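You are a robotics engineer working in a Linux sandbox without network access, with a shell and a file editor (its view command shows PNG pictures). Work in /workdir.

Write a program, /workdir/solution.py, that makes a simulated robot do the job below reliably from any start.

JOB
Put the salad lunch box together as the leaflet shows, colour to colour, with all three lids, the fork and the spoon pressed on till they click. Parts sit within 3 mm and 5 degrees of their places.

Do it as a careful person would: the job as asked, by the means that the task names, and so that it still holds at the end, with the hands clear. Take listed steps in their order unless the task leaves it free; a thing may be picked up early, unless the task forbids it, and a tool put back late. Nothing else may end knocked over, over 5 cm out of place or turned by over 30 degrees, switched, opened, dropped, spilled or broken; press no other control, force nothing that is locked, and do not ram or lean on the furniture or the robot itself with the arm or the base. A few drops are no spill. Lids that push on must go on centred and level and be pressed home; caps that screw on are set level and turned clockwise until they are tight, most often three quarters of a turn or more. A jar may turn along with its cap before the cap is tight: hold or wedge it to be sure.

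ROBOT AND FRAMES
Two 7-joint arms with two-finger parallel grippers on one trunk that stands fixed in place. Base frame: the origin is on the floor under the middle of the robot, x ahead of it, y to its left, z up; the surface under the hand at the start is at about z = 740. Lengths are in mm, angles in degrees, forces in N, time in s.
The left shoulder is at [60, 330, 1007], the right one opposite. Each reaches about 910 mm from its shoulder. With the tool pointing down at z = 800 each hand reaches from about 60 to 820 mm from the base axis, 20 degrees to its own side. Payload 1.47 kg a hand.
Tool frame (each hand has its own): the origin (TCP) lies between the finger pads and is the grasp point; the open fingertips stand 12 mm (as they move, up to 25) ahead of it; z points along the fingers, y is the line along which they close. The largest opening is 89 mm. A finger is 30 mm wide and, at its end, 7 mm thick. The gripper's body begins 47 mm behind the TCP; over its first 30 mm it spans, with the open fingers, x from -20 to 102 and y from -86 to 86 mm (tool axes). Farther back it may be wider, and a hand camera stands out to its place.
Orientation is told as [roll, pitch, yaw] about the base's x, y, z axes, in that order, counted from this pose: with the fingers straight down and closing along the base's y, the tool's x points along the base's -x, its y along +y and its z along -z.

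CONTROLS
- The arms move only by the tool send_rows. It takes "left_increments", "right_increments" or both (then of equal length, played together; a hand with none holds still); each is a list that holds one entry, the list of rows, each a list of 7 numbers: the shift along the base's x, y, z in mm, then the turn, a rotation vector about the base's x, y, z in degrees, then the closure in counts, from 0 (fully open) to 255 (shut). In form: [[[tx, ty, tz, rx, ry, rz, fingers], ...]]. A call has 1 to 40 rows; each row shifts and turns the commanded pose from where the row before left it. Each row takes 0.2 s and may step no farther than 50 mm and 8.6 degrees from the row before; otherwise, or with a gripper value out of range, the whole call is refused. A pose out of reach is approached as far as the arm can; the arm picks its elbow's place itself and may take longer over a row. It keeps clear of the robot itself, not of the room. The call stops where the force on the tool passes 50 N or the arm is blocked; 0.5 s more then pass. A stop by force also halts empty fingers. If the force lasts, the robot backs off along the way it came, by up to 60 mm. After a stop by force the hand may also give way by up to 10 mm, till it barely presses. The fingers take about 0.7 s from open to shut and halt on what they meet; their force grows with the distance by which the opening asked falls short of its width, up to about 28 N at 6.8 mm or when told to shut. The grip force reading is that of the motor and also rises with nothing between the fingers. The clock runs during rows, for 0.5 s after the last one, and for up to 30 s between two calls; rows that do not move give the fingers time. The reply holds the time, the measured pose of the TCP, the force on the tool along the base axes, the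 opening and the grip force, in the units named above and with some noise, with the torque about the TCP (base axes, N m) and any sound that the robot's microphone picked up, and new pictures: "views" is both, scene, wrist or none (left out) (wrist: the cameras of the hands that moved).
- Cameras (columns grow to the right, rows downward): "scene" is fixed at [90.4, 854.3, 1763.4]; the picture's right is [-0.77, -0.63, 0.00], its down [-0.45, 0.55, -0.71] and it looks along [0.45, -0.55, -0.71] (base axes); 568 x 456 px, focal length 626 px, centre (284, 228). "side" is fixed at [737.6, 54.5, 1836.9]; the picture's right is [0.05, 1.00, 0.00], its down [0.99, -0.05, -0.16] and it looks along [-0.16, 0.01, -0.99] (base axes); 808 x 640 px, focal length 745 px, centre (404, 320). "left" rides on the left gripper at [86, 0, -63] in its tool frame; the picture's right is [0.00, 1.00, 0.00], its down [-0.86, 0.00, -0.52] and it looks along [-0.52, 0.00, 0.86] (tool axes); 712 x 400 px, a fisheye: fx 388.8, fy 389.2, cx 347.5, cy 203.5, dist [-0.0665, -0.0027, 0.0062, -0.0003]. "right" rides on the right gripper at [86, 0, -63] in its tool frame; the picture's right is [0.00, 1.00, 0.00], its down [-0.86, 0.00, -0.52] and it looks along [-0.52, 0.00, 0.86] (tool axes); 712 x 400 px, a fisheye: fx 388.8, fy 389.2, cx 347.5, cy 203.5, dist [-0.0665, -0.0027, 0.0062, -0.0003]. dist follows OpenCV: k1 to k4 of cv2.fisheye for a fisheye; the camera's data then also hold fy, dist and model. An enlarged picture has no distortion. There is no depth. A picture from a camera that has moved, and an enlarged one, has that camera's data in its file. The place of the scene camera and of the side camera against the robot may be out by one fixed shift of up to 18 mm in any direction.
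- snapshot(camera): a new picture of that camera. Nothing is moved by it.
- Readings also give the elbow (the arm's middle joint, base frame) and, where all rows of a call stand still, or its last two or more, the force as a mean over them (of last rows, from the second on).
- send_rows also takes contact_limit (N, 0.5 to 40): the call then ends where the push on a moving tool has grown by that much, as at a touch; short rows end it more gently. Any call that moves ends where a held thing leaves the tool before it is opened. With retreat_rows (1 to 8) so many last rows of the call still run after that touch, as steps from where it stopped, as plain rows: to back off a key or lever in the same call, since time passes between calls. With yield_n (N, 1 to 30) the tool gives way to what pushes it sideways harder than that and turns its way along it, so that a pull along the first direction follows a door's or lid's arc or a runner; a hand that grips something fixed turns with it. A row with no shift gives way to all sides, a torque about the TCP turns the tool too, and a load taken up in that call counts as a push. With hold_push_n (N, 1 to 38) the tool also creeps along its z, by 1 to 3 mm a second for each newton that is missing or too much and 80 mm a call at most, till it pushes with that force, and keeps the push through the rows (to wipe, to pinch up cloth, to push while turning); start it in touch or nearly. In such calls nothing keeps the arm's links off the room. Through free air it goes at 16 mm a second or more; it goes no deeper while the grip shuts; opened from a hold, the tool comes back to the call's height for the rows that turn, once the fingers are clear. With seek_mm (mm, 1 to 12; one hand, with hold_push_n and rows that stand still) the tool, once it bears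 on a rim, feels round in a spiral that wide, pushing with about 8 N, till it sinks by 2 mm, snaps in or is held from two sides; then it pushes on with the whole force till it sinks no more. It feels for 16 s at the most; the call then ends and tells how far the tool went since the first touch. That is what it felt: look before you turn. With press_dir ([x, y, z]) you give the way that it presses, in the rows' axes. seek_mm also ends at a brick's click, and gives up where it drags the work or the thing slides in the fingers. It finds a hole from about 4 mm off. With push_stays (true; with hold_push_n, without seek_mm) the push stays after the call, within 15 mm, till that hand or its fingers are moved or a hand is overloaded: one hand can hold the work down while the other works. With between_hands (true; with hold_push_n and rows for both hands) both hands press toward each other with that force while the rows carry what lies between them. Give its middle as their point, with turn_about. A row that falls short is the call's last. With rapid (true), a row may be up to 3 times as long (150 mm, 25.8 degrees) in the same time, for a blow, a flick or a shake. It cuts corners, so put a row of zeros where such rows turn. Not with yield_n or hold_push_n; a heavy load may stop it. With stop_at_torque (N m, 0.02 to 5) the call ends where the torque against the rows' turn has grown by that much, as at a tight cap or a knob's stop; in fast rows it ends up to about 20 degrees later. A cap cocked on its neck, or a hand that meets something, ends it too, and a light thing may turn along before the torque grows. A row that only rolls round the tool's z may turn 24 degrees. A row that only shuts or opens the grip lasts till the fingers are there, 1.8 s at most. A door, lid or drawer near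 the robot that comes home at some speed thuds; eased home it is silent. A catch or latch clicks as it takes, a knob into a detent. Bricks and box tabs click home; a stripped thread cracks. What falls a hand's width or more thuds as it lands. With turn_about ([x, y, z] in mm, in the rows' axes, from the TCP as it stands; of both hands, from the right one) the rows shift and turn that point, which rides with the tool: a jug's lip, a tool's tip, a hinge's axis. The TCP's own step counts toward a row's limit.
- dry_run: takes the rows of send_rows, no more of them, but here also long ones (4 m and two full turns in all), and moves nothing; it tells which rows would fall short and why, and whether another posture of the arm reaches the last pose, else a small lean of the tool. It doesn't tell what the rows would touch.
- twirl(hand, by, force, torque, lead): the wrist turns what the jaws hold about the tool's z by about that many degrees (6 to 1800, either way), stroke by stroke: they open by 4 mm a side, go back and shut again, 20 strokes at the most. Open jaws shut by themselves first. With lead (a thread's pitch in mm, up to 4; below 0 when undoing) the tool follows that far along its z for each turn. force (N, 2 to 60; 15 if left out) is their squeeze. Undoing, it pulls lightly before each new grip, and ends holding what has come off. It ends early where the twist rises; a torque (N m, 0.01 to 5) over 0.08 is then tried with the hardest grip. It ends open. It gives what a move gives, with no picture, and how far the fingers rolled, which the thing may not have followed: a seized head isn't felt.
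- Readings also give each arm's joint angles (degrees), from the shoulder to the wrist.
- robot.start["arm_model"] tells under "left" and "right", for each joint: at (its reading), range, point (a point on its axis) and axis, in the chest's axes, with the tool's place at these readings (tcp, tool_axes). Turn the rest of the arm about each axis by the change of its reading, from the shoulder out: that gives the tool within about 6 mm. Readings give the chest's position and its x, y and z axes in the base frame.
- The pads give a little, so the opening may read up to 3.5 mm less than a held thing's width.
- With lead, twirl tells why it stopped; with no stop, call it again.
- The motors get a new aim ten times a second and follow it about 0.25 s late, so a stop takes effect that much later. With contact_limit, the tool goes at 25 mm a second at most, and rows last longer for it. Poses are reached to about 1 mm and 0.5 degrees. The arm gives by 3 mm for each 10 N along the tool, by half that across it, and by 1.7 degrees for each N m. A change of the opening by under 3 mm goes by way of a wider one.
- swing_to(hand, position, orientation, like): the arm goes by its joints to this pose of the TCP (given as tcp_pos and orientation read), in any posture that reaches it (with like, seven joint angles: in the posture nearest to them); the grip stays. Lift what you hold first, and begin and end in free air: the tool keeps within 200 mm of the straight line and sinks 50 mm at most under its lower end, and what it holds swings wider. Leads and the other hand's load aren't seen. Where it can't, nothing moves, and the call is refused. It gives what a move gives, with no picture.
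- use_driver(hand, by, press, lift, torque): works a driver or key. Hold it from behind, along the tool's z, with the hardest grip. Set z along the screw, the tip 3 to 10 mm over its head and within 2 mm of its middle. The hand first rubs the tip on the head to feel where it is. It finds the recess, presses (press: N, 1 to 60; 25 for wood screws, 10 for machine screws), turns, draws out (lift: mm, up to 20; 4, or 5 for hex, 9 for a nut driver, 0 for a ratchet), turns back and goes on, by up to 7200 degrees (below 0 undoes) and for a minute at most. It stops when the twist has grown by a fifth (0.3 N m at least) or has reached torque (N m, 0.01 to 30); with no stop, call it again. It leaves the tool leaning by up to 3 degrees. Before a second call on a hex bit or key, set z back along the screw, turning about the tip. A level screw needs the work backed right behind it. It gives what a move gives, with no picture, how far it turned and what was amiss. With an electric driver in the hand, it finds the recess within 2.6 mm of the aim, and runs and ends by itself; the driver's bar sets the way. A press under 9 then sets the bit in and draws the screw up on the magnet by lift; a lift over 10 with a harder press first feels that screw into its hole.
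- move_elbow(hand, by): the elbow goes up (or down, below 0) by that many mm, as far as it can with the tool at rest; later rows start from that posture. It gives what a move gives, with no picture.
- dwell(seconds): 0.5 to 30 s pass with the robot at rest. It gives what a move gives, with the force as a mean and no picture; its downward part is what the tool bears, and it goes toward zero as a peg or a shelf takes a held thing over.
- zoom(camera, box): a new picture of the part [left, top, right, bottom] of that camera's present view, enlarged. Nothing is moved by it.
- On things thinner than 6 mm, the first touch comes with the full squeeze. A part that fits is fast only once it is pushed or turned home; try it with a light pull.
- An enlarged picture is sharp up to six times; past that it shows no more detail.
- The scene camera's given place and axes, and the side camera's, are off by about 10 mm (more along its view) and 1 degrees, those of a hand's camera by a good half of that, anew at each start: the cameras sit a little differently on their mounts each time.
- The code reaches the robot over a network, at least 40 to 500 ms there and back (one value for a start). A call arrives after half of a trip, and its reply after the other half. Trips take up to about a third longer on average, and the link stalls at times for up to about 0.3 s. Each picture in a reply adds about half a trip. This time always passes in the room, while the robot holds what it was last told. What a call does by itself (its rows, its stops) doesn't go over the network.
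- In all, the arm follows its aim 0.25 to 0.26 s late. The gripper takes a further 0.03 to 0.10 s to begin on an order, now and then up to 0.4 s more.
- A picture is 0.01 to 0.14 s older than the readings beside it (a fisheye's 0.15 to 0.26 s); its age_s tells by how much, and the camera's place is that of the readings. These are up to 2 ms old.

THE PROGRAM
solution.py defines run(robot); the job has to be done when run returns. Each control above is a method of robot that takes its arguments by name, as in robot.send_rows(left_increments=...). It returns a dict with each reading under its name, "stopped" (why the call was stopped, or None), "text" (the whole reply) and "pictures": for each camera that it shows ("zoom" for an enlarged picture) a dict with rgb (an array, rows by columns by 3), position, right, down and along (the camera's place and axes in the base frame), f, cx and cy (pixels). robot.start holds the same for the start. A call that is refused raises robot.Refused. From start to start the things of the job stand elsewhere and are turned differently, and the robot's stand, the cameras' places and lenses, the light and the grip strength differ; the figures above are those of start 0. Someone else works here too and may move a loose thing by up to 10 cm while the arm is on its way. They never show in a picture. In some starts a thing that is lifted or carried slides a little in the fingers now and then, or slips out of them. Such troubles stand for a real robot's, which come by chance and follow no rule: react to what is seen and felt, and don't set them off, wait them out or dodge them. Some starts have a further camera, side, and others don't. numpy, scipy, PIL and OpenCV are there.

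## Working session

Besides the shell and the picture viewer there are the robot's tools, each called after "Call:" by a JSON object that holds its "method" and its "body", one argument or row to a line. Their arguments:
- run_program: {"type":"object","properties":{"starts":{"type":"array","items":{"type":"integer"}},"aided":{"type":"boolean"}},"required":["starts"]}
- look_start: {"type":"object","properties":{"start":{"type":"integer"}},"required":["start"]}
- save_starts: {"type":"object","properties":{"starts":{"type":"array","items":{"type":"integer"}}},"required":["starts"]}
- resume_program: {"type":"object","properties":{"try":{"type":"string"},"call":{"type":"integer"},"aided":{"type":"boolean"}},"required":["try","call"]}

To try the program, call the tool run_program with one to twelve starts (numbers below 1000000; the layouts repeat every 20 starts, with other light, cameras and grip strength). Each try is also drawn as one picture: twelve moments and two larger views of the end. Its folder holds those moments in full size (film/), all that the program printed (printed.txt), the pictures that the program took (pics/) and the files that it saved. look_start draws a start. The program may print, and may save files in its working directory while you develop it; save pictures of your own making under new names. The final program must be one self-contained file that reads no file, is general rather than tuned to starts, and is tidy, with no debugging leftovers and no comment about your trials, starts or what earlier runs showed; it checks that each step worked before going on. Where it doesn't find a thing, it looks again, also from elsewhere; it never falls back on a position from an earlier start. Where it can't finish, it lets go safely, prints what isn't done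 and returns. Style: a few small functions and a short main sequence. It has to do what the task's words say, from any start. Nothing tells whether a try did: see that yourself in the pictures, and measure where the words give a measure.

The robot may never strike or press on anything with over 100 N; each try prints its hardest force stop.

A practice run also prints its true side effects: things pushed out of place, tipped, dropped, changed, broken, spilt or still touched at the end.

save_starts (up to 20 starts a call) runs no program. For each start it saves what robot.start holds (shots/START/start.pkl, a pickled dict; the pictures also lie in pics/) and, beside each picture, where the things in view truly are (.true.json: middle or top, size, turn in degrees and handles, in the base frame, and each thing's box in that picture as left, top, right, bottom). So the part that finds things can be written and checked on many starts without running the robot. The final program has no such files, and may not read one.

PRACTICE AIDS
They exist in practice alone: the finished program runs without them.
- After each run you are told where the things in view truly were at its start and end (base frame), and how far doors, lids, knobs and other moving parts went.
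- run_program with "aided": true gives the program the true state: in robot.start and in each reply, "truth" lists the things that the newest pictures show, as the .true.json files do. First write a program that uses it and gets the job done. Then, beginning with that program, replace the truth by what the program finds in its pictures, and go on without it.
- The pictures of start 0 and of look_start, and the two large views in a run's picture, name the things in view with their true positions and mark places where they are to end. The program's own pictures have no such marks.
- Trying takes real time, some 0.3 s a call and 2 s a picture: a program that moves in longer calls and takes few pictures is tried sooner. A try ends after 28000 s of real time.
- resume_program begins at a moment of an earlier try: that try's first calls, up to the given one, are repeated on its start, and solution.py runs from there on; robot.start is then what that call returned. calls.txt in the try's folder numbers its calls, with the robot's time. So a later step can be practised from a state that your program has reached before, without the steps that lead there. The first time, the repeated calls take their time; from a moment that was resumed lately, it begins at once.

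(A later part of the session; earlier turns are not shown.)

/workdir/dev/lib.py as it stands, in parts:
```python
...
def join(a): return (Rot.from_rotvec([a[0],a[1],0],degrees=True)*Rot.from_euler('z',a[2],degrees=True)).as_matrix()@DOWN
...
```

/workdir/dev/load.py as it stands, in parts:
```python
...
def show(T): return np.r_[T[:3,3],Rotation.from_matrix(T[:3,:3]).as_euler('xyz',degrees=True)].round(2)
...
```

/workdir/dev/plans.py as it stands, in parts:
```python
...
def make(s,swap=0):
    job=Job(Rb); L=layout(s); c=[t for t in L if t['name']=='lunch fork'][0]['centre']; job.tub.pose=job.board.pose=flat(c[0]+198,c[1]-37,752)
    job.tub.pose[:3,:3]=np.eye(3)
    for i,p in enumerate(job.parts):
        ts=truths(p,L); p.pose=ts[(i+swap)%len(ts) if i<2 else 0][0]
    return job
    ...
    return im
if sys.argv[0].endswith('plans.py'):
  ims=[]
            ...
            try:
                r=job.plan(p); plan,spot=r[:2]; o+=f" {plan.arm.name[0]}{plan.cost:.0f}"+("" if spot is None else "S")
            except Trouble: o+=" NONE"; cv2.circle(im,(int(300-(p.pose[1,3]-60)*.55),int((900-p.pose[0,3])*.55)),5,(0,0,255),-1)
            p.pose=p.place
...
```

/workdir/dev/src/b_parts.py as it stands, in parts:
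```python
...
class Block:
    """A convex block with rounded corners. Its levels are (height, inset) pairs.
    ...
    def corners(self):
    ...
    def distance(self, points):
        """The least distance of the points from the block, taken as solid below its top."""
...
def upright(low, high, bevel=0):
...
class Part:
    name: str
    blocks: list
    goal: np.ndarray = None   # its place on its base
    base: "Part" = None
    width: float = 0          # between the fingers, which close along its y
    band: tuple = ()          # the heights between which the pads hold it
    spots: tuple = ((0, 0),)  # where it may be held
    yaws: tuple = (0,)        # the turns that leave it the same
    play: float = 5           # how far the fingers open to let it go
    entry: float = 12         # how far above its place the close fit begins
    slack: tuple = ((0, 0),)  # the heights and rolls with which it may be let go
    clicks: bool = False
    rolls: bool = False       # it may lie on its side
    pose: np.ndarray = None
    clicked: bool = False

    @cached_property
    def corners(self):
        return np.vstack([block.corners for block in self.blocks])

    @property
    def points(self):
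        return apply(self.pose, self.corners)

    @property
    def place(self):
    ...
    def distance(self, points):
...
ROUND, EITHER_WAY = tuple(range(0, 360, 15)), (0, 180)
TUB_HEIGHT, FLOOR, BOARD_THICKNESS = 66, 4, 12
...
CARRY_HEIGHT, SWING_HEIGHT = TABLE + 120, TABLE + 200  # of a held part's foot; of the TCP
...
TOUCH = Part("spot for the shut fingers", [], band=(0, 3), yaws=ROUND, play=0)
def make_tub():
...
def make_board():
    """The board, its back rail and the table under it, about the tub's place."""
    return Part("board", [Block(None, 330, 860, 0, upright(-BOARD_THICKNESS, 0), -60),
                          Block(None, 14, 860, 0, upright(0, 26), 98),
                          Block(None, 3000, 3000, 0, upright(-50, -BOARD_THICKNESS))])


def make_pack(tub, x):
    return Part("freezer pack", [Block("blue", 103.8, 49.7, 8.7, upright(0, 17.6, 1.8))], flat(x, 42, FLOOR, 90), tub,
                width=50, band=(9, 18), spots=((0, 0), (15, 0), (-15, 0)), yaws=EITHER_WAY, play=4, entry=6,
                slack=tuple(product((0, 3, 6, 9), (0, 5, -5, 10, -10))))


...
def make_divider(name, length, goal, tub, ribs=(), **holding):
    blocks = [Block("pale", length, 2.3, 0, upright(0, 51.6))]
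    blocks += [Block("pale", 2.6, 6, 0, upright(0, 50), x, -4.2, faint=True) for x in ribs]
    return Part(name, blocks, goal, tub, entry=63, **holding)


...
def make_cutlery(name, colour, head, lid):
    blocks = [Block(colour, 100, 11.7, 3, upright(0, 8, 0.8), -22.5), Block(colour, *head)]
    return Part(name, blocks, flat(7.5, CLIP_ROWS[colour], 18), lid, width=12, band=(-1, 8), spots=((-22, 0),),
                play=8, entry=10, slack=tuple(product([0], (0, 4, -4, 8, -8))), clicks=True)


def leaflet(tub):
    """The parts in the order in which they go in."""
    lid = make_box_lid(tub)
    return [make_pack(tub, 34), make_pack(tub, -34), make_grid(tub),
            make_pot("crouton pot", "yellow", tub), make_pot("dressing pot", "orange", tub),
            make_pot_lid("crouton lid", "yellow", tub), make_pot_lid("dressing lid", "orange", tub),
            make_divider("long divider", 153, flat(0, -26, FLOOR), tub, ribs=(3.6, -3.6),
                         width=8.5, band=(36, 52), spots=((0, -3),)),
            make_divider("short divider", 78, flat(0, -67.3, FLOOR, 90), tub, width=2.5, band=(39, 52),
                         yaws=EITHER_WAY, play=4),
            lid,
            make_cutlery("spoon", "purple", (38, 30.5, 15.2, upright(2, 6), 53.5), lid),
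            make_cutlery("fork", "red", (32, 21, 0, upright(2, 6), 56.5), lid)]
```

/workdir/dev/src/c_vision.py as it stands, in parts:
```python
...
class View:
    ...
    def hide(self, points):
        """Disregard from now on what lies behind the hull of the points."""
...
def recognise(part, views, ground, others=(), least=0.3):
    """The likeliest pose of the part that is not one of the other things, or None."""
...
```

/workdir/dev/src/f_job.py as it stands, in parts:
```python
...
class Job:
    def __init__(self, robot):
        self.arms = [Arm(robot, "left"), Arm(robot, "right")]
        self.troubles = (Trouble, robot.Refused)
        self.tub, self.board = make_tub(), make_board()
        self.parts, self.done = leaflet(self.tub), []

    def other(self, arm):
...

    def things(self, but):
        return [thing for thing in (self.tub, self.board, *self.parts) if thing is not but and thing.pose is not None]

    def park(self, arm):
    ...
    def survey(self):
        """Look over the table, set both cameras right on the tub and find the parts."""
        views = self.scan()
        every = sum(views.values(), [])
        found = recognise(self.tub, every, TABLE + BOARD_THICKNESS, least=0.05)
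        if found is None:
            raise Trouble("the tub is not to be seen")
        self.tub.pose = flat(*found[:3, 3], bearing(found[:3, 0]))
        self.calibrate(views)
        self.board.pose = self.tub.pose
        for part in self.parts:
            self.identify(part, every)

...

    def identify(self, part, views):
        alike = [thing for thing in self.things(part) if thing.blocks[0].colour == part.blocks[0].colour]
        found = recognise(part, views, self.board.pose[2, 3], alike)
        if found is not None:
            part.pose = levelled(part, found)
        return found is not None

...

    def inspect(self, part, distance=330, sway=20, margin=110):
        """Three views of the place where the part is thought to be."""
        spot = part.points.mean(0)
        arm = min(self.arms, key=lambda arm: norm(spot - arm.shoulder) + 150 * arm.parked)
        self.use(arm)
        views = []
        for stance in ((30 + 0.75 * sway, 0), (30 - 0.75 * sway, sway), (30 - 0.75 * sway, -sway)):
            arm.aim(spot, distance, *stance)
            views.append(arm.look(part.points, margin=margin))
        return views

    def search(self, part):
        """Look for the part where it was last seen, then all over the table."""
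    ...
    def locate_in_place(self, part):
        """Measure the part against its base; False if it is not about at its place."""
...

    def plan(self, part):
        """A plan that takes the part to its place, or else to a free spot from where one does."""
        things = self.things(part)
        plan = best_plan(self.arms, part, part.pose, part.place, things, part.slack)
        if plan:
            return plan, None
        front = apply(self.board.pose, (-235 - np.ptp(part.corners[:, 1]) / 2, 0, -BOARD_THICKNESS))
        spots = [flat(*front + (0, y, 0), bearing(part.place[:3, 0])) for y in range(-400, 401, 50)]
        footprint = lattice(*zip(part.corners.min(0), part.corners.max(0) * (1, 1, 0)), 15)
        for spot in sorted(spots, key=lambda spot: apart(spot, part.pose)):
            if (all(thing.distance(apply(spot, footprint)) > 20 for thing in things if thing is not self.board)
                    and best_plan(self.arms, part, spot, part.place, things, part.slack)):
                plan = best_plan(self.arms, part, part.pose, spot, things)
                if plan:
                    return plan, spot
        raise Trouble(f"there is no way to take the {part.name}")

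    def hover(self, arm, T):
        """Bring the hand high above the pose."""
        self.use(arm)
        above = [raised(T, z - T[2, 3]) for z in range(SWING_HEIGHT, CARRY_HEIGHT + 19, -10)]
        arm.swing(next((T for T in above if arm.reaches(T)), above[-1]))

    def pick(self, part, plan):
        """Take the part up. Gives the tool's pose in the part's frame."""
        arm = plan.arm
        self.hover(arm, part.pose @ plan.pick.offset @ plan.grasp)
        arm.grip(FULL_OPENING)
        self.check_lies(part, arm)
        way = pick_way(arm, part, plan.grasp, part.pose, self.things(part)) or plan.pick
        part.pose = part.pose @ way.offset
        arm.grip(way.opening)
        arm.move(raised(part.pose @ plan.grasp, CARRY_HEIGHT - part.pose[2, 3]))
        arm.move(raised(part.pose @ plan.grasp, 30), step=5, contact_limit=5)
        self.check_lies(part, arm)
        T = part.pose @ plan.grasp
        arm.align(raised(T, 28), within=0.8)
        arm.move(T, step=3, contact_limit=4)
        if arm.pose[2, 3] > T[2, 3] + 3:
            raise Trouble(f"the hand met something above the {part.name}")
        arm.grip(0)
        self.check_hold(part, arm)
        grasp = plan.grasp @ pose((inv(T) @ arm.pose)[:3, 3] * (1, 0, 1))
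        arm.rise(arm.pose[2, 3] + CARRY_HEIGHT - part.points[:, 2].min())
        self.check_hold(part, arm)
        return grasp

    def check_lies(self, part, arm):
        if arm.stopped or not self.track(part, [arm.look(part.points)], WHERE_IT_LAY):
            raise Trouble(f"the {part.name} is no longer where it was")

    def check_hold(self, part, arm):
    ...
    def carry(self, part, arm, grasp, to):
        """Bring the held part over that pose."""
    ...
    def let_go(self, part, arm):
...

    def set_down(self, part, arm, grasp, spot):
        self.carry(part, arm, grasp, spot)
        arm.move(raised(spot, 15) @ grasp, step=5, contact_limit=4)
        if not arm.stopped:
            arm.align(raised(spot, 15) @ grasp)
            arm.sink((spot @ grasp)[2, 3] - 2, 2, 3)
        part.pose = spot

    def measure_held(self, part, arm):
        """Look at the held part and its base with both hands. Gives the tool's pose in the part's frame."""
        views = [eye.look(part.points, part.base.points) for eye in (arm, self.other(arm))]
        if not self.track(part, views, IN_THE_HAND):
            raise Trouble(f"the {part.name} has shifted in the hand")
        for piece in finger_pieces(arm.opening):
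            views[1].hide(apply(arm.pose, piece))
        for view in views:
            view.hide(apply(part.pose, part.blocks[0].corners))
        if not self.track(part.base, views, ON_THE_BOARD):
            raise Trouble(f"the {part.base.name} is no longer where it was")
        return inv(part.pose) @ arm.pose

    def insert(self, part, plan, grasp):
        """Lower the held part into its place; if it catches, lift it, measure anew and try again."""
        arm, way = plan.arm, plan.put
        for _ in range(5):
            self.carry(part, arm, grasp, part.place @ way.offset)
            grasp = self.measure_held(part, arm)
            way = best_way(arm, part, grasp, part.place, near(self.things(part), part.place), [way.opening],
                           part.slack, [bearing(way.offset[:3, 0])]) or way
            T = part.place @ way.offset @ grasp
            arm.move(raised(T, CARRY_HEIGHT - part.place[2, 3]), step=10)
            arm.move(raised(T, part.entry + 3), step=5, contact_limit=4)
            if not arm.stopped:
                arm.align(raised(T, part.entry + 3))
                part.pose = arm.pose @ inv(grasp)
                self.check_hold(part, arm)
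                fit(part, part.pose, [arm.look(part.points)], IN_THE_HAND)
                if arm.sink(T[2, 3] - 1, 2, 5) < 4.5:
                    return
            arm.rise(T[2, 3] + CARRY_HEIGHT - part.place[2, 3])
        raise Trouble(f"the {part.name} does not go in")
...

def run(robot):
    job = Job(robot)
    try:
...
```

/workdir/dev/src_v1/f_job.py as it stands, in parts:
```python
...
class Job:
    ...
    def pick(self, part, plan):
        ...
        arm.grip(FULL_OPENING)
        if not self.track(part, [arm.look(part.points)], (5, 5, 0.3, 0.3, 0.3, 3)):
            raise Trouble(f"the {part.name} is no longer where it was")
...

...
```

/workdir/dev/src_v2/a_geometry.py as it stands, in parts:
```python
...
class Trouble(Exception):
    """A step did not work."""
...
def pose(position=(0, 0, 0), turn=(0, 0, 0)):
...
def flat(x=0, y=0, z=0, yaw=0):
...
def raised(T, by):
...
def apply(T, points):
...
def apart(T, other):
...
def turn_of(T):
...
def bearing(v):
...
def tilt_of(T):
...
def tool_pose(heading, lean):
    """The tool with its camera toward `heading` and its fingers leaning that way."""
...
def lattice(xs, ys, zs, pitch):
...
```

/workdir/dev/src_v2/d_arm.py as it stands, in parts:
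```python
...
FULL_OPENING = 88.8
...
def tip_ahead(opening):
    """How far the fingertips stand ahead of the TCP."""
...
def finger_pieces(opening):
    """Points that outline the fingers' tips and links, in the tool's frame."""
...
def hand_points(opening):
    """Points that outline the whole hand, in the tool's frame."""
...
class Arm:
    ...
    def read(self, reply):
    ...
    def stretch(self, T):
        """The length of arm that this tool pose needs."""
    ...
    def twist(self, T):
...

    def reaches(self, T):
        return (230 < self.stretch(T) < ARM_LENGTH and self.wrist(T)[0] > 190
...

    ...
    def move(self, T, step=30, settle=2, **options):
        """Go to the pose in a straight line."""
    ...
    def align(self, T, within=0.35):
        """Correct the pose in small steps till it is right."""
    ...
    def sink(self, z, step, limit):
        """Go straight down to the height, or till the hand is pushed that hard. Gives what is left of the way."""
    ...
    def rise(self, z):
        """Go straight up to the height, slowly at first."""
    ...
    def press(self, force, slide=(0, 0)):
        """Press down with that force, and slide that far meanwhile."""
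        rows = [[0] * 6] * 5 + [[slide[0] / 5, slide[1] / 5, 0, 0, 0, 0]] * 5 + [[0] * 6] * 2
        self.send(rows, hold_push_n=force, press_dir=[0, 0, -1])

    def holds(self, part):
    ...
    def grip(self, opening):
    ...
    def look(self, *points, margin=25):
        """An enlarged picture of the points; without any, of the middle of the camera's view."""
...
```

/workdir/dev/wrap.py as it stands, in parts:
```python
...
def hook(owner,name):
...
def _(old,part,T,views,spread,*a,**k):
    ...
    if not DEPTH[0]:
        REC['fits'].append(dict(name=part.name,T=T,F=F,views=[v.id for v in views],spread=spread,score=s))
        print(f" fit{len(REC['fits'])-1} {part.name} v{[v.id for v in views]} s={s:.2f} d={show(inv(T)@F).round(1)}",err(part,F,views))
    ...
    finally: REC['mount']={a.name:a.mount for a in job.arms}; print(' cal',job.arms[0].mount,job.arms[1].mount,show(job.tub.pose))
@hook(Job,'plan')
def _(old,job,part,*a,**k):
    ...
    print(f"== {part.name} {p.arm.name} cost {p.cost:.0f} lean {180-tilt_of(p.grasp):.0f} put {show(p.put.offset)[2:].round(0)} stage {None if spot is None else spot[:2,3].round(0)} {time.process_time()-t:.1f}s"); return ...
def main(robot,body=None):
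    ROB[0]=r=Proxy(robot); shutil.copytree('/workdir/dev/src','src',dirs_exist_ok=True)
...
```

View /tmp/m.png

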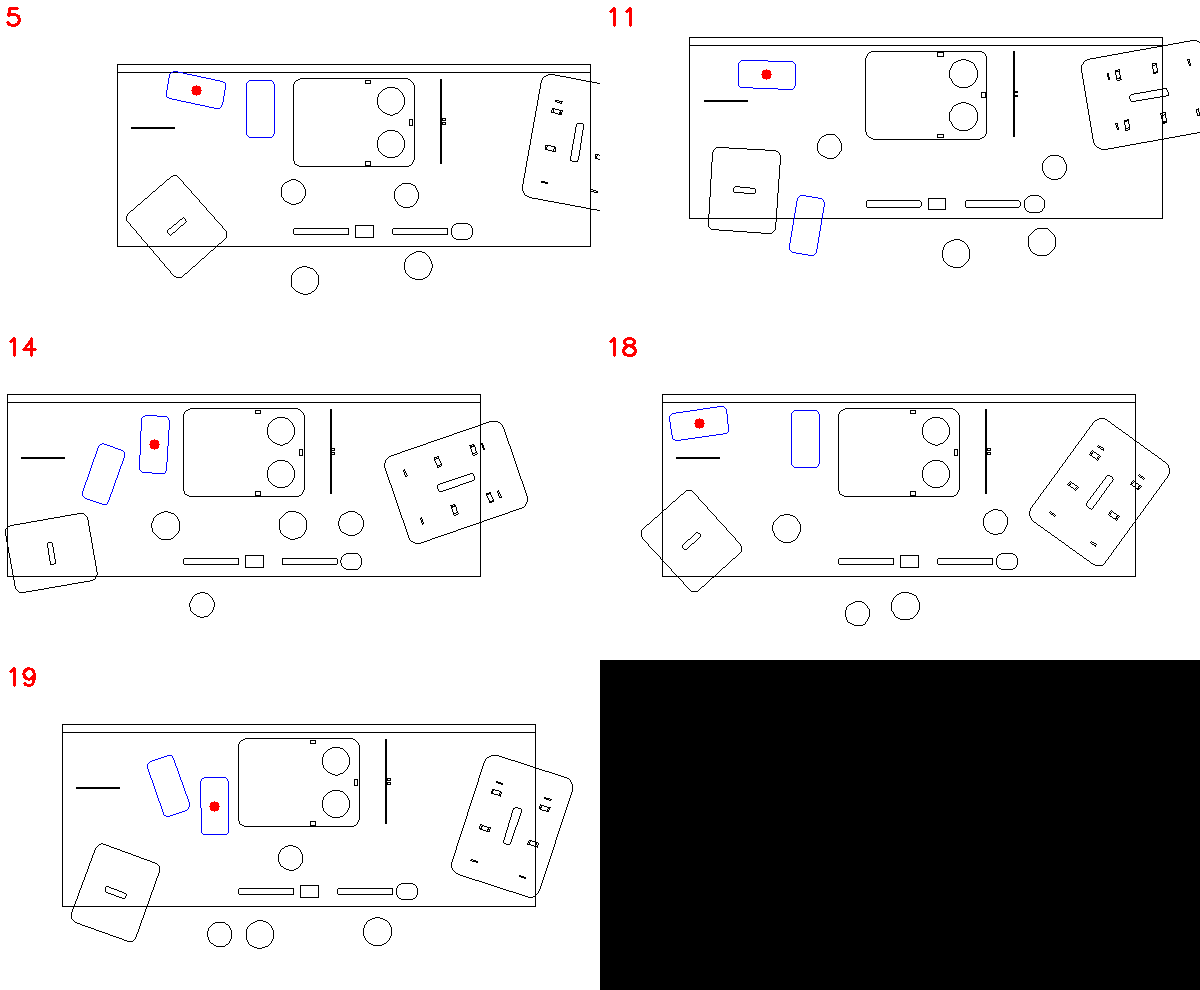

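```bash
cd /workdir/dev; cat > src/e_plan.py <<'E'
# ---------------------------------------------------------------- planning

@dataclass
class Way:
    """How a hand meets a part that lies at, or is to come to, some pose."""
    cost: float
    arm: Arm
    grasp: np.ndarray   # the tool in the part's frame
    offset: np.ndarray  # the part as it is held there, in the frame of that pose
    opening: float


@dataclass
class Plan:
    pick: Way
    put: Way

    @property
    def cost(self):
        return self.pick.cost + self.put.cost


def cheapest(options):
    return min(filter(None, options), key=lambda option: option.cost, default=None)


@cache
def grasps(part):
    """The tool poses, in the part's frame, at which the pads cover its band, each with a cost."""
    found = []
    headings = [0] if len(part.yaws) > 1 else EITHER_WAY
    for lean, spot, heading in product(range(-30, 61, 10), np.array(part.spots), headings):
        T = tool_pose(0, lean)
        pad = apply(T, lattice((-14, 14), (0, 0), (-38, 0), 2) + (0, 0, tip_ahead(part.width)))
        lowest = pad[:, 2].min()
        middle = pad[pad[:, 2] < lowest + np.ptp(part.band), 0].mean()
        cost = max(lean, -3 * lean) / 5 + (lean / 15) ** 2 + abs(spot - part.spots[0]) @ (0.25, 0, 3)
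        found.append((cost, flat(*spot + (0, 0, part.band[0] - lowest), heading) @ flat(-middle) @ T))
    return found


def clearance(T, opening, things):
    points = apply(T, hand_points(opening))
    return min(thing.distance(points) for thing in things)


def near(things, T):
    return [thing for thing in things if thing.distance(T[None, :3, 3]) < 200]


def best_way(arm, part, grasp, path, things, openings, slack=((0, 0),), yaws=None, cost=0):
    """The best way within reach, and clear of the things, to have the part at the poses of the path."""
    best, things = None, near(things, path[0])
    for (lift, roll), yaw, (rank, opening) in product(slack, yaws or part.yaws, enumerate(openings)):
        edge = abs(np.sin(np.radians(roll))) * part.width / 2
        offset = flat(z=lift + edge, yaw=yaw) @ pose(turn=(roll, 0, 0))
        tools = [at @ offset @ grasp for at in path]
        if all(map(arm.reaches, tools + [raised(tools[0], max(CARRY_HEIGHT - path[0][2, 3], 30))])):
            effort = cost + lift + abs(roll) + 5 * rank + arm.strain(tools[0])
            if best is None or effort < best.cost:
                room = min(clearance(T, opening, things) for T in tools)
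                if room > 0.6:
                    best = cheapest([best, Way(effort + 12 / room, arm, grasp, offset, opening)])
    return best


def ways_to_put(arms, part, path, things, slack=((0, 0),)):
    ways = [best_way(arm, part, grasp, path, things, [part.width + part.play], slack,
                     cost=cost + 15 * sum(grasp is other for other in part.blocked))
            for (cost, grasp), arm in product(grasps(part), arms)]
    return sorted(filter(None, ways), key=lambda way: way.cost)


def way_to_pick(part, at, put, things):
    across = max(0, -put.arm.side * (at[1, 3] - part.place[1, 3]) - 100)
    return best_way(put.arm, part, put.grasp, [at], things, (part.width + 22, part.width + 8), cost=across / 5)


def best_plan(part, at, puts, things):
    """The best way to take the part from that pose and end with one of the puts, or None."""
    best = None
    for put in puts:
        if best is None or put.cost < best.cost:
            pick = way_to_pick(part, at, put, things)
            best = cheapest([best, pick and Plan(pick, put)])
    return best


def gaps(part, T, things):
    """How far the part would be from each of the things at that pose."""
    low, high = part.corners.min(0), part.corners.max(0)
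    footprint = apply(T, lattice((low[0], high[0]), (low[1], high[1]), (0, 0), 8))
    return np.array([thing.distance(footprint) for thing in things])


def levelled(part, T):
    """The pose without the slight tilt that is only noise; a lying part with its y level."""
    pivot = flat(z=np.mean(part.band or 0))
    if tilt_of(T) < (12 if part.slotted else 4.5):
        return flat(*(T @ pivot)[:3, 3], bearing(T[:3, 0])) @ inv(pivot)
    return T @ flat(yaw=bearing(T[2])) if part.yaws == ROUND else T


def misfit(part):
    """How far the part is beside and above its place, and by how many degrees it is turned."""
    error = inv(part.place) @ part.pose
    turned = tilt_of(error) if part.yaws == ROUND else min(norm(turn_of(error @ flat(yaw=y))) for y in part.yaws)
    return abs(error[1, 3]) if part.slotted else norm(error[:2, 3]), error[2, 3], turned


E
python3 - <<'E'
def sub(f,*pairs):
    s=open(f).read()
    for a,b in pairs:
        assert s.count(a)==1,(f,a,s.count(a)); s=s.replace(a,b)
    open(f,'w').write(s)
open('/workdir/dev/ed.py','w').write('''def sub(f,*pairs):
    f='/workdir/dev/'+f; s=open(f).read()
    for a,b in pairs:
        assert s.count(a)==1,(f,a,s.count(a)); s=s.replace(a,b)
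    open(f,'w').write(s)
def between(f,a,b,new):
    f='/workdir/dev/'+f; s=open(f).read(); i=s.index(a); j=s.index(b,i+1) if b else len(s); open(f,'w').write(s[:i]+new+s[j:])
''')
from ed import *
sub('src/b_parts.py',
("""    goal: np.ndarray = None   # its place on its base
    base: "Part" = None
    width: float = 0          # between the fingers, which close along its y
    band: tuple = ()          # the heights between which the pads hold it
    spots: tuple = ((0, 0),)  # where it may be held
    yaws: tuple = (0,)        # the turns that leave it the same
    play: float = 5           # how far the fingers open to let it go
    entry: float = 12         # how far above its place the close fit begins
    slack: tuple = ((0, 0),)  # the heights and rolls with which it may be let go
    clicks: bool = False
    rolls: bool = False       # it may lie on its side
    pose: np.ndarray = None
    clicked: bool = False
""","""    goal: np.ndarray = None      # its place on its base
    base: "Part" = None
    width: float = 0             # between the fingers, which close along its y
    band: tuple = ()             # the heights between which the pads hold it
    spots: tuple = ((0, 0, 0),)  # where it may be held, the best first
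    yaws: tuple = (0,)           # the turns that leave it the same
    play: float = 5              # how far the fingers open to let it go
    entry: float = 12            # how far above its place the close fit begins
    slack: tuple = ((0, 0),)     # the heights and rolls with which it may be let go
    clicks: bool = False
    rolls: bool = False          # it may lie on its side
    slotted: bool = False        # it stands on edge in slots that hide its ends
    pose: np.ndarray = None
    clicked: bool = False
    blocked: tuple = ()          # the grasps at which the hand met something
"""),
('''    """The board, its back rail and the table under it, about the tub's place."""
    return Part("board", [Block(None, 330, 860, 0, upright(-BOARD_THICKNESS, 0), -60),
                          Block(None, 14, 860, 0, upright(0, 26), 98),
                          Block(None, 3000, 3000, 0, upright(-50, -BOARD_THICKNESS))])
''','''    """The board with the table under it, and its back rail, about the tub's place."""
    table = Block(None, 3000, 3000, 0, upright(-50, -BOARD_THICKNESS))
    return (Part("board", [Block(None, 330, 860, 0, upright(-BOARD_THICKNESS, 0), -60), table]),
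            Part("rail", [Block(None, 14, 860, 0, upright(0, 26), 98)]))
'''),
("spots=((0, 0), (15, 0), (-15, 0)), yaws=EITHER_WAY, play=4, entry=6,\n                slack","spots=((0, 0, 0), (15, 0, 0), (-15, 0, 0)), yaws=EITHER_WAY, play=4,\n                entry=6, slack"),
("entry=63, **holding","entry=63, slotted=True, **holding"),("spots=((0, -3),)","spots=((0, -3, 0),)"),
("""band=(-1, 8), spots=((-22, 0),),
                play=8, entry=10, slack=tuple(product([0], (0, 4, -4, 8, -8))), clicks=True)""","""band=(-1, 8), play=8, entry=10,
                spots=((-22, 0, 0), (-22, 0, 2.5)), slack=tuple(product([0], (0, 4, -4, 8, -8))), clicks=True)"""))
sub('src/d_arm.py',
("""    def reaches(self, T):""","""    def strain(self, T):
        return abs(self.twist(T)) / 30 + max(0, self.stretch(T) - 600) / 4

    def reaches(self, T):"""),
("""        rows = [[0] * 6] * 5 + [[slide[0] / 5, slide[1] / 5, 0, 0, 0, 0]] * 5 + [[0] * 6] * 2
""","""        count = 5 + int(norm(slide) / 5)
        rows = [[0] * 6] * 5 + [[slide[0] / count, slide[1] / count, 0, 0, 0, 0]] * count + [[0] * 6] * 2
"""))
J='src/f_job.py'
sub(J,("""        self.tub, self.board = make_tub(), make_board()
        self.parts, self.done = leaflet(self.tub), []
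""","""        self.tub, (self.board, self.rail) = make_tub(), make_board()
        self.parts, self.done, self.box_moved = leaflet(self.tub), [], False
"""),
("""    def things(self, but):
        return [thing for thing in (self.tub, self.board, *self.parts) if thing is not but and thing.pose is not None]
""","""    def things(self, *but):
        every = self.tub, self.board, self.rail, *self.parts
        return [thing for thing in every if thing not in but and thing.pose is not None]
"""),("self.board.pose = self.tub.pose","self.board.pose = self.rail.pose = self.tub.pose"))
between(J,"    def identify(","    def inspect(",'''    def update(self, part, T):
        """Note the part's new pose. What is put together slides on the board as one."""
        box = [self.tub, *self.done]
        if part not in box:
            part.pose = T
            return
        change = inv(part.pose) @ T
        shift = part.pose @ flat(*change[:2, 3], 0, (bearing(change[:, 0]) + 90) % 180 - 90) @ inv(part.pose)
        for piece in box:
            piece.pose = shift @ piece.pose

    def identify(self, part, views):
        """Find the part in the views, on the board or else on top of something."""
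        alike = [thing for thing in self.things(part) if thing.blocks[0].colour == part.blocks[0].colour]
        for height in (0, 30, 65):
            found = recognise(part, views, self.board.pose[2, 3] + height, alike)
            if found is not None:
                self.update(part, levelled(part, found))
                return True
        return False

    def track(self, part, views, spread, least=0.25):
        """Refine the part's pose; False if the views do not show it about where it was."""
        found, score = fit(part, part.pose, views, spread)
        if score > least:
            self.update(part, found)
        return score > least

''')
between(J,"    def plan(self","    def hover(","")
between(J,"    def pick(self","    def check_lies(",'''    def pick(self, part, way):
        """Take the part up. Gives the tool's pose in the part's frame."""
        arm = way.arm
        self.hover(arm, part.pose @ way.offset @ way.grasp)
        arm.grip(FULL_OPENING)
        self.check_lies(part, arm)
        way = way_to_pick(part, part.pose, way, self.things(part)) or way
        part.pose = part.pose @ way.offset
        arm.grip(way.opening)
        arm.move(raised(part.pose @ way.grasp, max(CARRY_HEIGHT - part.pose[2, 3], 40)))
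        arm.move(raised(part.pose @ way.grasp, 30), step=5, contact_limit=5)
        if not arm.stopped:
            self.check_lies(part, arm)
            arm.align(raised(part.pose @ way.grasp, 28), within=0.8)
            arm.move(part.pose @ way.grasp, step=3, contact_limit=4)
        T = part.pose @ way.grasp
        if arm.pose[2, 3] > T[2, 3] + 3:
            part.blocked += (way.grasp,)
            raise Trouble(f"the hand met something above the {part.name}")
        arm.grip(0)
        self.check_hold(part, arm)
        grasp = way.grasp @ pose((inv(T) @ arm.pose)[:3, 3] * (1, 0, 1))
        arm.rise(arm.pose[2, 3] + CARRY_HEIGHT - part.points[:, 2].min())
        self.check_hold(part, arm)
        return grasp

''')
sub(J,("if arm.stopped or not self.track(part, [arm.look","if not self.track(part, [arm.look"))
between(J,"    def set_down(","def run(",'''    def set_down(self, part, arm, grasp, spot):
        self.carry(part, arm, grasp, spot)
        arm.move(raised(spot, 20) @ grasp, step=5, contact_limit=4)
        if not arm.stopped:
            arm.align(raised(spot, 20) @ grasp)
            arm.sink((spot @ grasp)[2, 3] - 6, 2, 3)
        part.pose = spot

    def measure_held(self, part, arm):
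        """Look at the held part and its base with both hands. Gives the tool's pose in the part's frame."""
        views = [eye.look(part.points, part.base.points) for eye in (arm, self.other(arm))]
        for piece in finger_pieces(arm.opening):
            views[1].hide(apply(arm.pose, piece))
        if not self.track(part, views, IN_THE_HAND):
            raise Trouble(f"the {part.name} has shifted in the hand")
        for view in views:
            view.hide(apply(part.pose, part.blocks[0].corners))
        if not self.track(part.base, views, ON_THE_BOARD, least=0.18):
            self.box_moved = True
            raise Trouble(f"the {part.base.name} is no longer where it was")
        return inv(part.pose) @ arm.pose

    def insert(self, part, way, grasp):
        """Lower the held part into its place; if it catches, lift it, measure anew and try a little to the side."""
        arm = way.arm
        for nudge in ((0, 0), (0, 0), (1.3, 0), (-1.3, 0), (0, 1), (0, -1), (2.6, 0), (-2.6, 0)):
            self.carry(part, arm, grasp, part.place @ way.offset)
            grasp = self.measure_held(part, arm)
            way = best_way(arm, part, grasp, [part.place], self.things(part), [way.opening], part.slack,
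                           [bearing(way.offset[:3, 0])]) or way
            T = part.place @ flat(*nudge) @ way.offset @ grasp
            arm.move(raised(T, CARRY_HEIGHT - part.place[2, 3]), step=10)
            arm.move(raised(T, part.entry + 3), step=5, contact_limit=4)
            if not arm.stopped:
                arm.align(raised(T, part.entry + 3))
                part.pose = arm.pose @ inv(grasp)
                self.check_hold(part, arm)
                if arm.sink(T[2, 3] - 1, 2, 5) < 4.5:
                    return
            arm.rise(T[2, 3] + CARRY_HEIGHT - part.place[2, 3])
        raise Trouble(f"the {part.name} does not go in")

    def transfer(self, part, plan):
        """Take the part to its place. If it does not go in, put it back."""
        arm, clicks, origin = plan.pick.arm, plan.pick.arm.clicks, None
        try:
            grasp = self.pick(part, plan.pick)
            origin = part.pose
            self.insert(part, plan.put, grasp)
            if part.clicks and arm.clicks == clicks:
                arm.press(12)
        except self.troubles:
            if origin is not None and arm.holds(part):
                self.set_down(part, arm, grasp, origin)
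            raise
        finally:
            self.let_go(part, arm)
            part.clicked = arm.clicks > clicks

    def set_aside(self, part, puts):
        """Set the part on a free spot before the board from where it can be put in. False if there is none."""
        things = self.things(part)
        front = apply(self.board.pose, (-235 - np.ptp(part.corners[:, 1]) / 2, 0, -BOARD_THICKNESS))
        spots = [flat(*front + (0, y, 0), bearing(part.place[:3, 0])) for y in range(-400, 401, 50)]
        for spot in sorted(spots, key=lambda spot: apart(spot, part.pose)):
            if gaps(part, spot, self.things(part, self.board)).min() > 20 and best_plan(part, spot, puts, things):
                plan = best_plan(part, part.pose, ways_to_put(self.arms, part, [spot], things), things)
                if plan:
                    try:
                        self.set_down(part, plan.put.arm, self.pick(part, plan.pick), spot @ plan.put.offset)
                    finally:
                        self.let_go(part, plan.put.arm)
                    return True
        return False

    def slide_clear(self, part, puts):
        """Slide the part to where there is room to grip it."""
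        others, options = self.things(part, self.board), []
        least = np.minimum(gaps(part, part.pose, others) - 0.5, 15)
        for heading in range(0, 360, 30):
            for length in range(10, 131, 10):
                slide = apply(flat(yaw=heading), (length, 0, 0))[:2]
                T = flat(*slide) @ part.pose
                on_board = self.board.distance(apply(T, part.corners * (0.5, 0.5, 0) - (0, 0, 5)).mean(0)[None]) < 0
                if not on_board or any(gaps(part, T, others) < least):
                    break
                plan = length % 30 == 10 and length > 10 and best_plan(part, T, puts, self.things(part))
                if plan:
                    options.append((plan.cost + length / 10, *slide))
        if not options:
            raise Trouble(f"there is no way to take the {part.name}")
        self.push(part, 5, min(options)[1:])

    def push(self, part, force, slide=(0, 0)):
        """With the shut fingers, press on the part's top and slide it that far."""
        top = flat(*apply(part.pose, (*part.spots[0][:2], part.band[1])))
        way = cheapest(ways_to_put(self.arms, TOUCH, [top, flat(*slide) @ top], self.things(part)))
        if way is None:
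            raise Trouble(f"there is no room to press the {part.name}")
        arm, clicks, T = way.arm, way.arm.clicks, top @ way.offset @ way.grasp
        self.hover(arm, T)
        arm.grip(0)
        arm.move(raised(T, 12), step=5, contact_limit=5)
        if not arm.stopped:
            arm.align(raised(T, 12), within=0.8)
            if arm.sink(T[2, 3] - 6, 1.5, 2) > 1:
                arm.press(force, slide)
        arm.rise(SWING_HEIGHT)
        part.clicked |= arm.clicks > clicks
        part.pose = flat(*slide) @ part.pose

    def secure(self, part):
        """Check a part that was let go at its place, and push it home if need be. Tells whether it is."""
        for pushes in range(4):
            if not self.locate_in_place(part):
                return False
            aside, above, turned = misfit(part)
            if aside < 2.3 and above < 1.5 and turned < 4 and (part.clicked or not part.clicks or pushes > 1):
                return True
            if aside > 10 or turned > 15 or part.rolls or pushes == 3:
                return False
            if part.clicks:
                self.push(part, 20)
            else:
                self.push(part, 4, (part.place - part.pose)[:2, 3])

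    def attempt(self, part):
        """Put the part in, or else bring it to where it can be taken better. Tells whether it is in its place."""
        if self.box_moved:
            self.search(part.base)
            self.box_moved = False
        self.search(part)
        puts = ways_to_put(self.arms, part, [part.place], self.things(part), part.slack)
        plan = best_plan(part, part.pose, puts, self.things(part))
        if plan:
            self.transfer(part, plan)
            return self.secure(part)
        if not self.set_aside(part, puts):
            self.slide_clear(part, puts)
        return False

    def install(self, part):
        for _ in range(8):
            try:
                if self.attempt(part):
                    self.done.append(part)
                    return
            except self.troubles as trouble:
                print(trouble)
        raise Trouble(f"the {part.name} is not in its place")


''')
between('wrap.py',"@hook(Job,'plan')","def main(",'''@hook(Job,'transfer')
def _(old,job,part,p):
    print(f"== {part.name} {p.put.arm.name} cost {p.cost:.0f} lean {180-tilt_of(p.put.grasp):.0f} put {show(p.put.offset)[2:].round(0)}"); return old(job,part,p)
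@hook(Job,'set_down')
def _(old,job,part,arm,grasp,spot):
    print(f"== set down {part.name} {arm.name} lean {180-tilt_of(grasp):.0f}",show(spot).round(0)); return old(job,part,arm,grasp,spot)
@hook(Job,'push')
def _(old,job,part,force,slide=(0,0)):
    print(f"== push {part.name}",force,np.round(slide,1)); return old(job,part,force,slide)
@hook(globals(),'misfit')
def _(old,part):
    r=old(part); print("MISFIT",part.name,np.round(r,1),part.clicked); return r
''')
sub('wrap.py',("spread=spread,score=s)","spread=spread,score=s,kind=next((k for k,v in globals().items() if v is spread),None))"))
between('plans.py',"            try:\n                r=job.plan","            except Trouble",'''            try:
                o+=' '; job.search=lambda p:None; job.secure=lambda p:True; job.pick=lambda p,w:None; job.let_go=lambda *a:None; log=[]
                job.transfer=lambda p,plan:log.append(f"{plan.put.arm.name[0]}{plan.cost:.0f}")
                def sd(p,a,g,spot): p.pose=spot; log.append('S')
                def push(p,f,sl):
                    top=flat(*apply(p.pose,(*p.spots[0][:2],p.band[1]))); w=cheapest(ways_to_put(job.arms,TOUCH,[top,flat(*sl)@top],job.things(p)))
                    p.pose=flat(*sl)@p.pose; log.append(f"D({sl[0]:.0f},{sl[1]:.0f},{w and round(w.cost)})")
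                job.set_down=sd; job.push=push
                job.attempt(p) or job.attempt(p); o+=''.join(log)
''')
E
python3 plans.py 5,6,11,13,14,18,19| paste - -
```

```text
5.0 l28 l23 l10 l16 r4 r23 r7 r3 l26 r6 r21 r7 8s	5.1 l21 l29 4s
6.0 l28 l20 l11 l13 l7 l28 l11 r17 l24 Sr38 l32 l8 5s	6.1 l19 l29 2s
11.0 l23 D(0,70,3)l41 l19 r17 l12 r27 r9 r10 l34 Sr25 l41 l11 11s	11.1 D(0,70,3)l39 l25 6s
13.0 l49 l30 l22 l25 l13 r19 r7 r6 l47 r19 r35 r11 6s	13.1 l28 l51 2s
14.0 D(70,0,1)l25 l19 l6 l7 r9 l12 l7 l13 l18 r28 l17 l8 13s	14.1 l16 D(20,35,1)l18 11s
18.0 l26 l22 l7 r11 l3 r15 l6 r7 l18 r15 l23 l7 7s	18.1 l19 l29 4s
19.0 D(-70,0,2)l16 l18 l7 l11 l4 r16 l6 r7 l18 r14 l23 l7 11s	19.1 l16 D(0,40,2)l18 8s
```

```bash
cd /workdir/dev; python3 - <<'E'
from ed import *
sub('plans.py',("job.tub.pose=job.board.pose=","job.tub.pose=job.board.pose=job.rail.pose="))
between('src/f_job.py',"    def slide_clear(","    def push(",'''    def slide_clear(self, part, puts):
        """Slide the part over even ground to where there is room to grip it."""
        others, options = self.things(part, self.board), []
        least = np.minimum(gaps(part, part.pose, others) - 0.5, 15)
        for heading in np.radians(range(0, 360, 30)):
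            step = 10 * np.array([np.cos(heading), np.sin(heading)])
            for count in range(1, 14):
                T = flat(*count * step) @ part.pose
                ahead = (flat(*2 * step) @ T)[None, :3, 3]
                if abs(self.board.distance(ahead)) > 6 or any(gaps(part, T, others) < least):
                    break
                plan = count in (4, 7, 10, 13) and best_plan(part, T, puts, self.things(part))
                if plan:
                    options.append((plan.cost + count, *count * step))
        if not options:
            raise Trouble(f"there is no way to take the {part.name}")
        self.push(part, 5, min(options)[1:])

''')
E
python3 plans.py 5,11,14,18,19| paste - -; cat /workdir/solution.py
```

```text
5.0 l28 D(-35,-20,2)l22 l10 l16 r4 r23 r7 r3 l26 r6 r21 r7 17s	5.1 D(-35,-20,2)l20 l29 7s
11.0 l23 D(0,70,3)l41 l19 r17 l12 r27 r9 r10 l34 Sr25 l41 l11 8s	11.1 D(0,70,3)l39 l25 5s
14.0  NONE l19 l6 l7 r9 l12 l7 l13 l18 r28 l17 l8 12s	14.1 l16 D(-20,35,1)l18 12s
18.0 l26  NONE l7 r11 l3 r15 l6 r7 l18 r15 l23 l7 12s	18.1  NONE l29 9s
19.0 D(-70,0,2)l16 l18 l7 l11 l4 r16 l6 r7 l18 r14 l23 l7 13s	19.1 l16 D(0,40,2)l18 11s
import sys; sys.path.insert(0,'/workdir/dev')
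from wrap import main as run
```

```bash
cd /workdir/dev; python3 - <<'E'
from ed import *
sub('src/f_job.py',("np.radians(range(0, 360, 30)):\n            step","np.radians(ROUND):\n            step"),
("""        self.search(part)
        puts = ways_to_put(self.arms, part, [part.place], self.things(part), part.slack)
        plan =""","""        puts = ways_to_put(self.arms, part, [part.place], self.things(part), part.slack)
        for twin in self.things(part, *self.done):
            if twin.name == part.name and part.pose is not None and best_plan(twin, twin.pose, puts, self.things(twin)):
                if not best_plan(part, part.pose, puts, self.things(part)):
                    part.pose, twin.pose = twin.pose, part.pose
        self.search(part)
        plan ="""))
E
python3 plans.py 14,18,19| paste - -
```

```text
14.0 l16 D(-20,35,1)l18 l6 l7 r9 l12 l7 l13 l18 r28 l17 l8 20s	14.1 l16 D(-20,35,1)l18 16s
18.0 l26 D(-10,39,1)l28 l7 r11 l3 r15 l6 r7 l18 r15 l23 l7 17s	18.1 l26 D(-10,39,1)l28 15s
19.0 l16 D(0,40,2)l18 l7 l11 l4 r16 l6 r7 l18 r14 l23 l7 15s	19.1 l16 D(0,40,2)l18 11s
```

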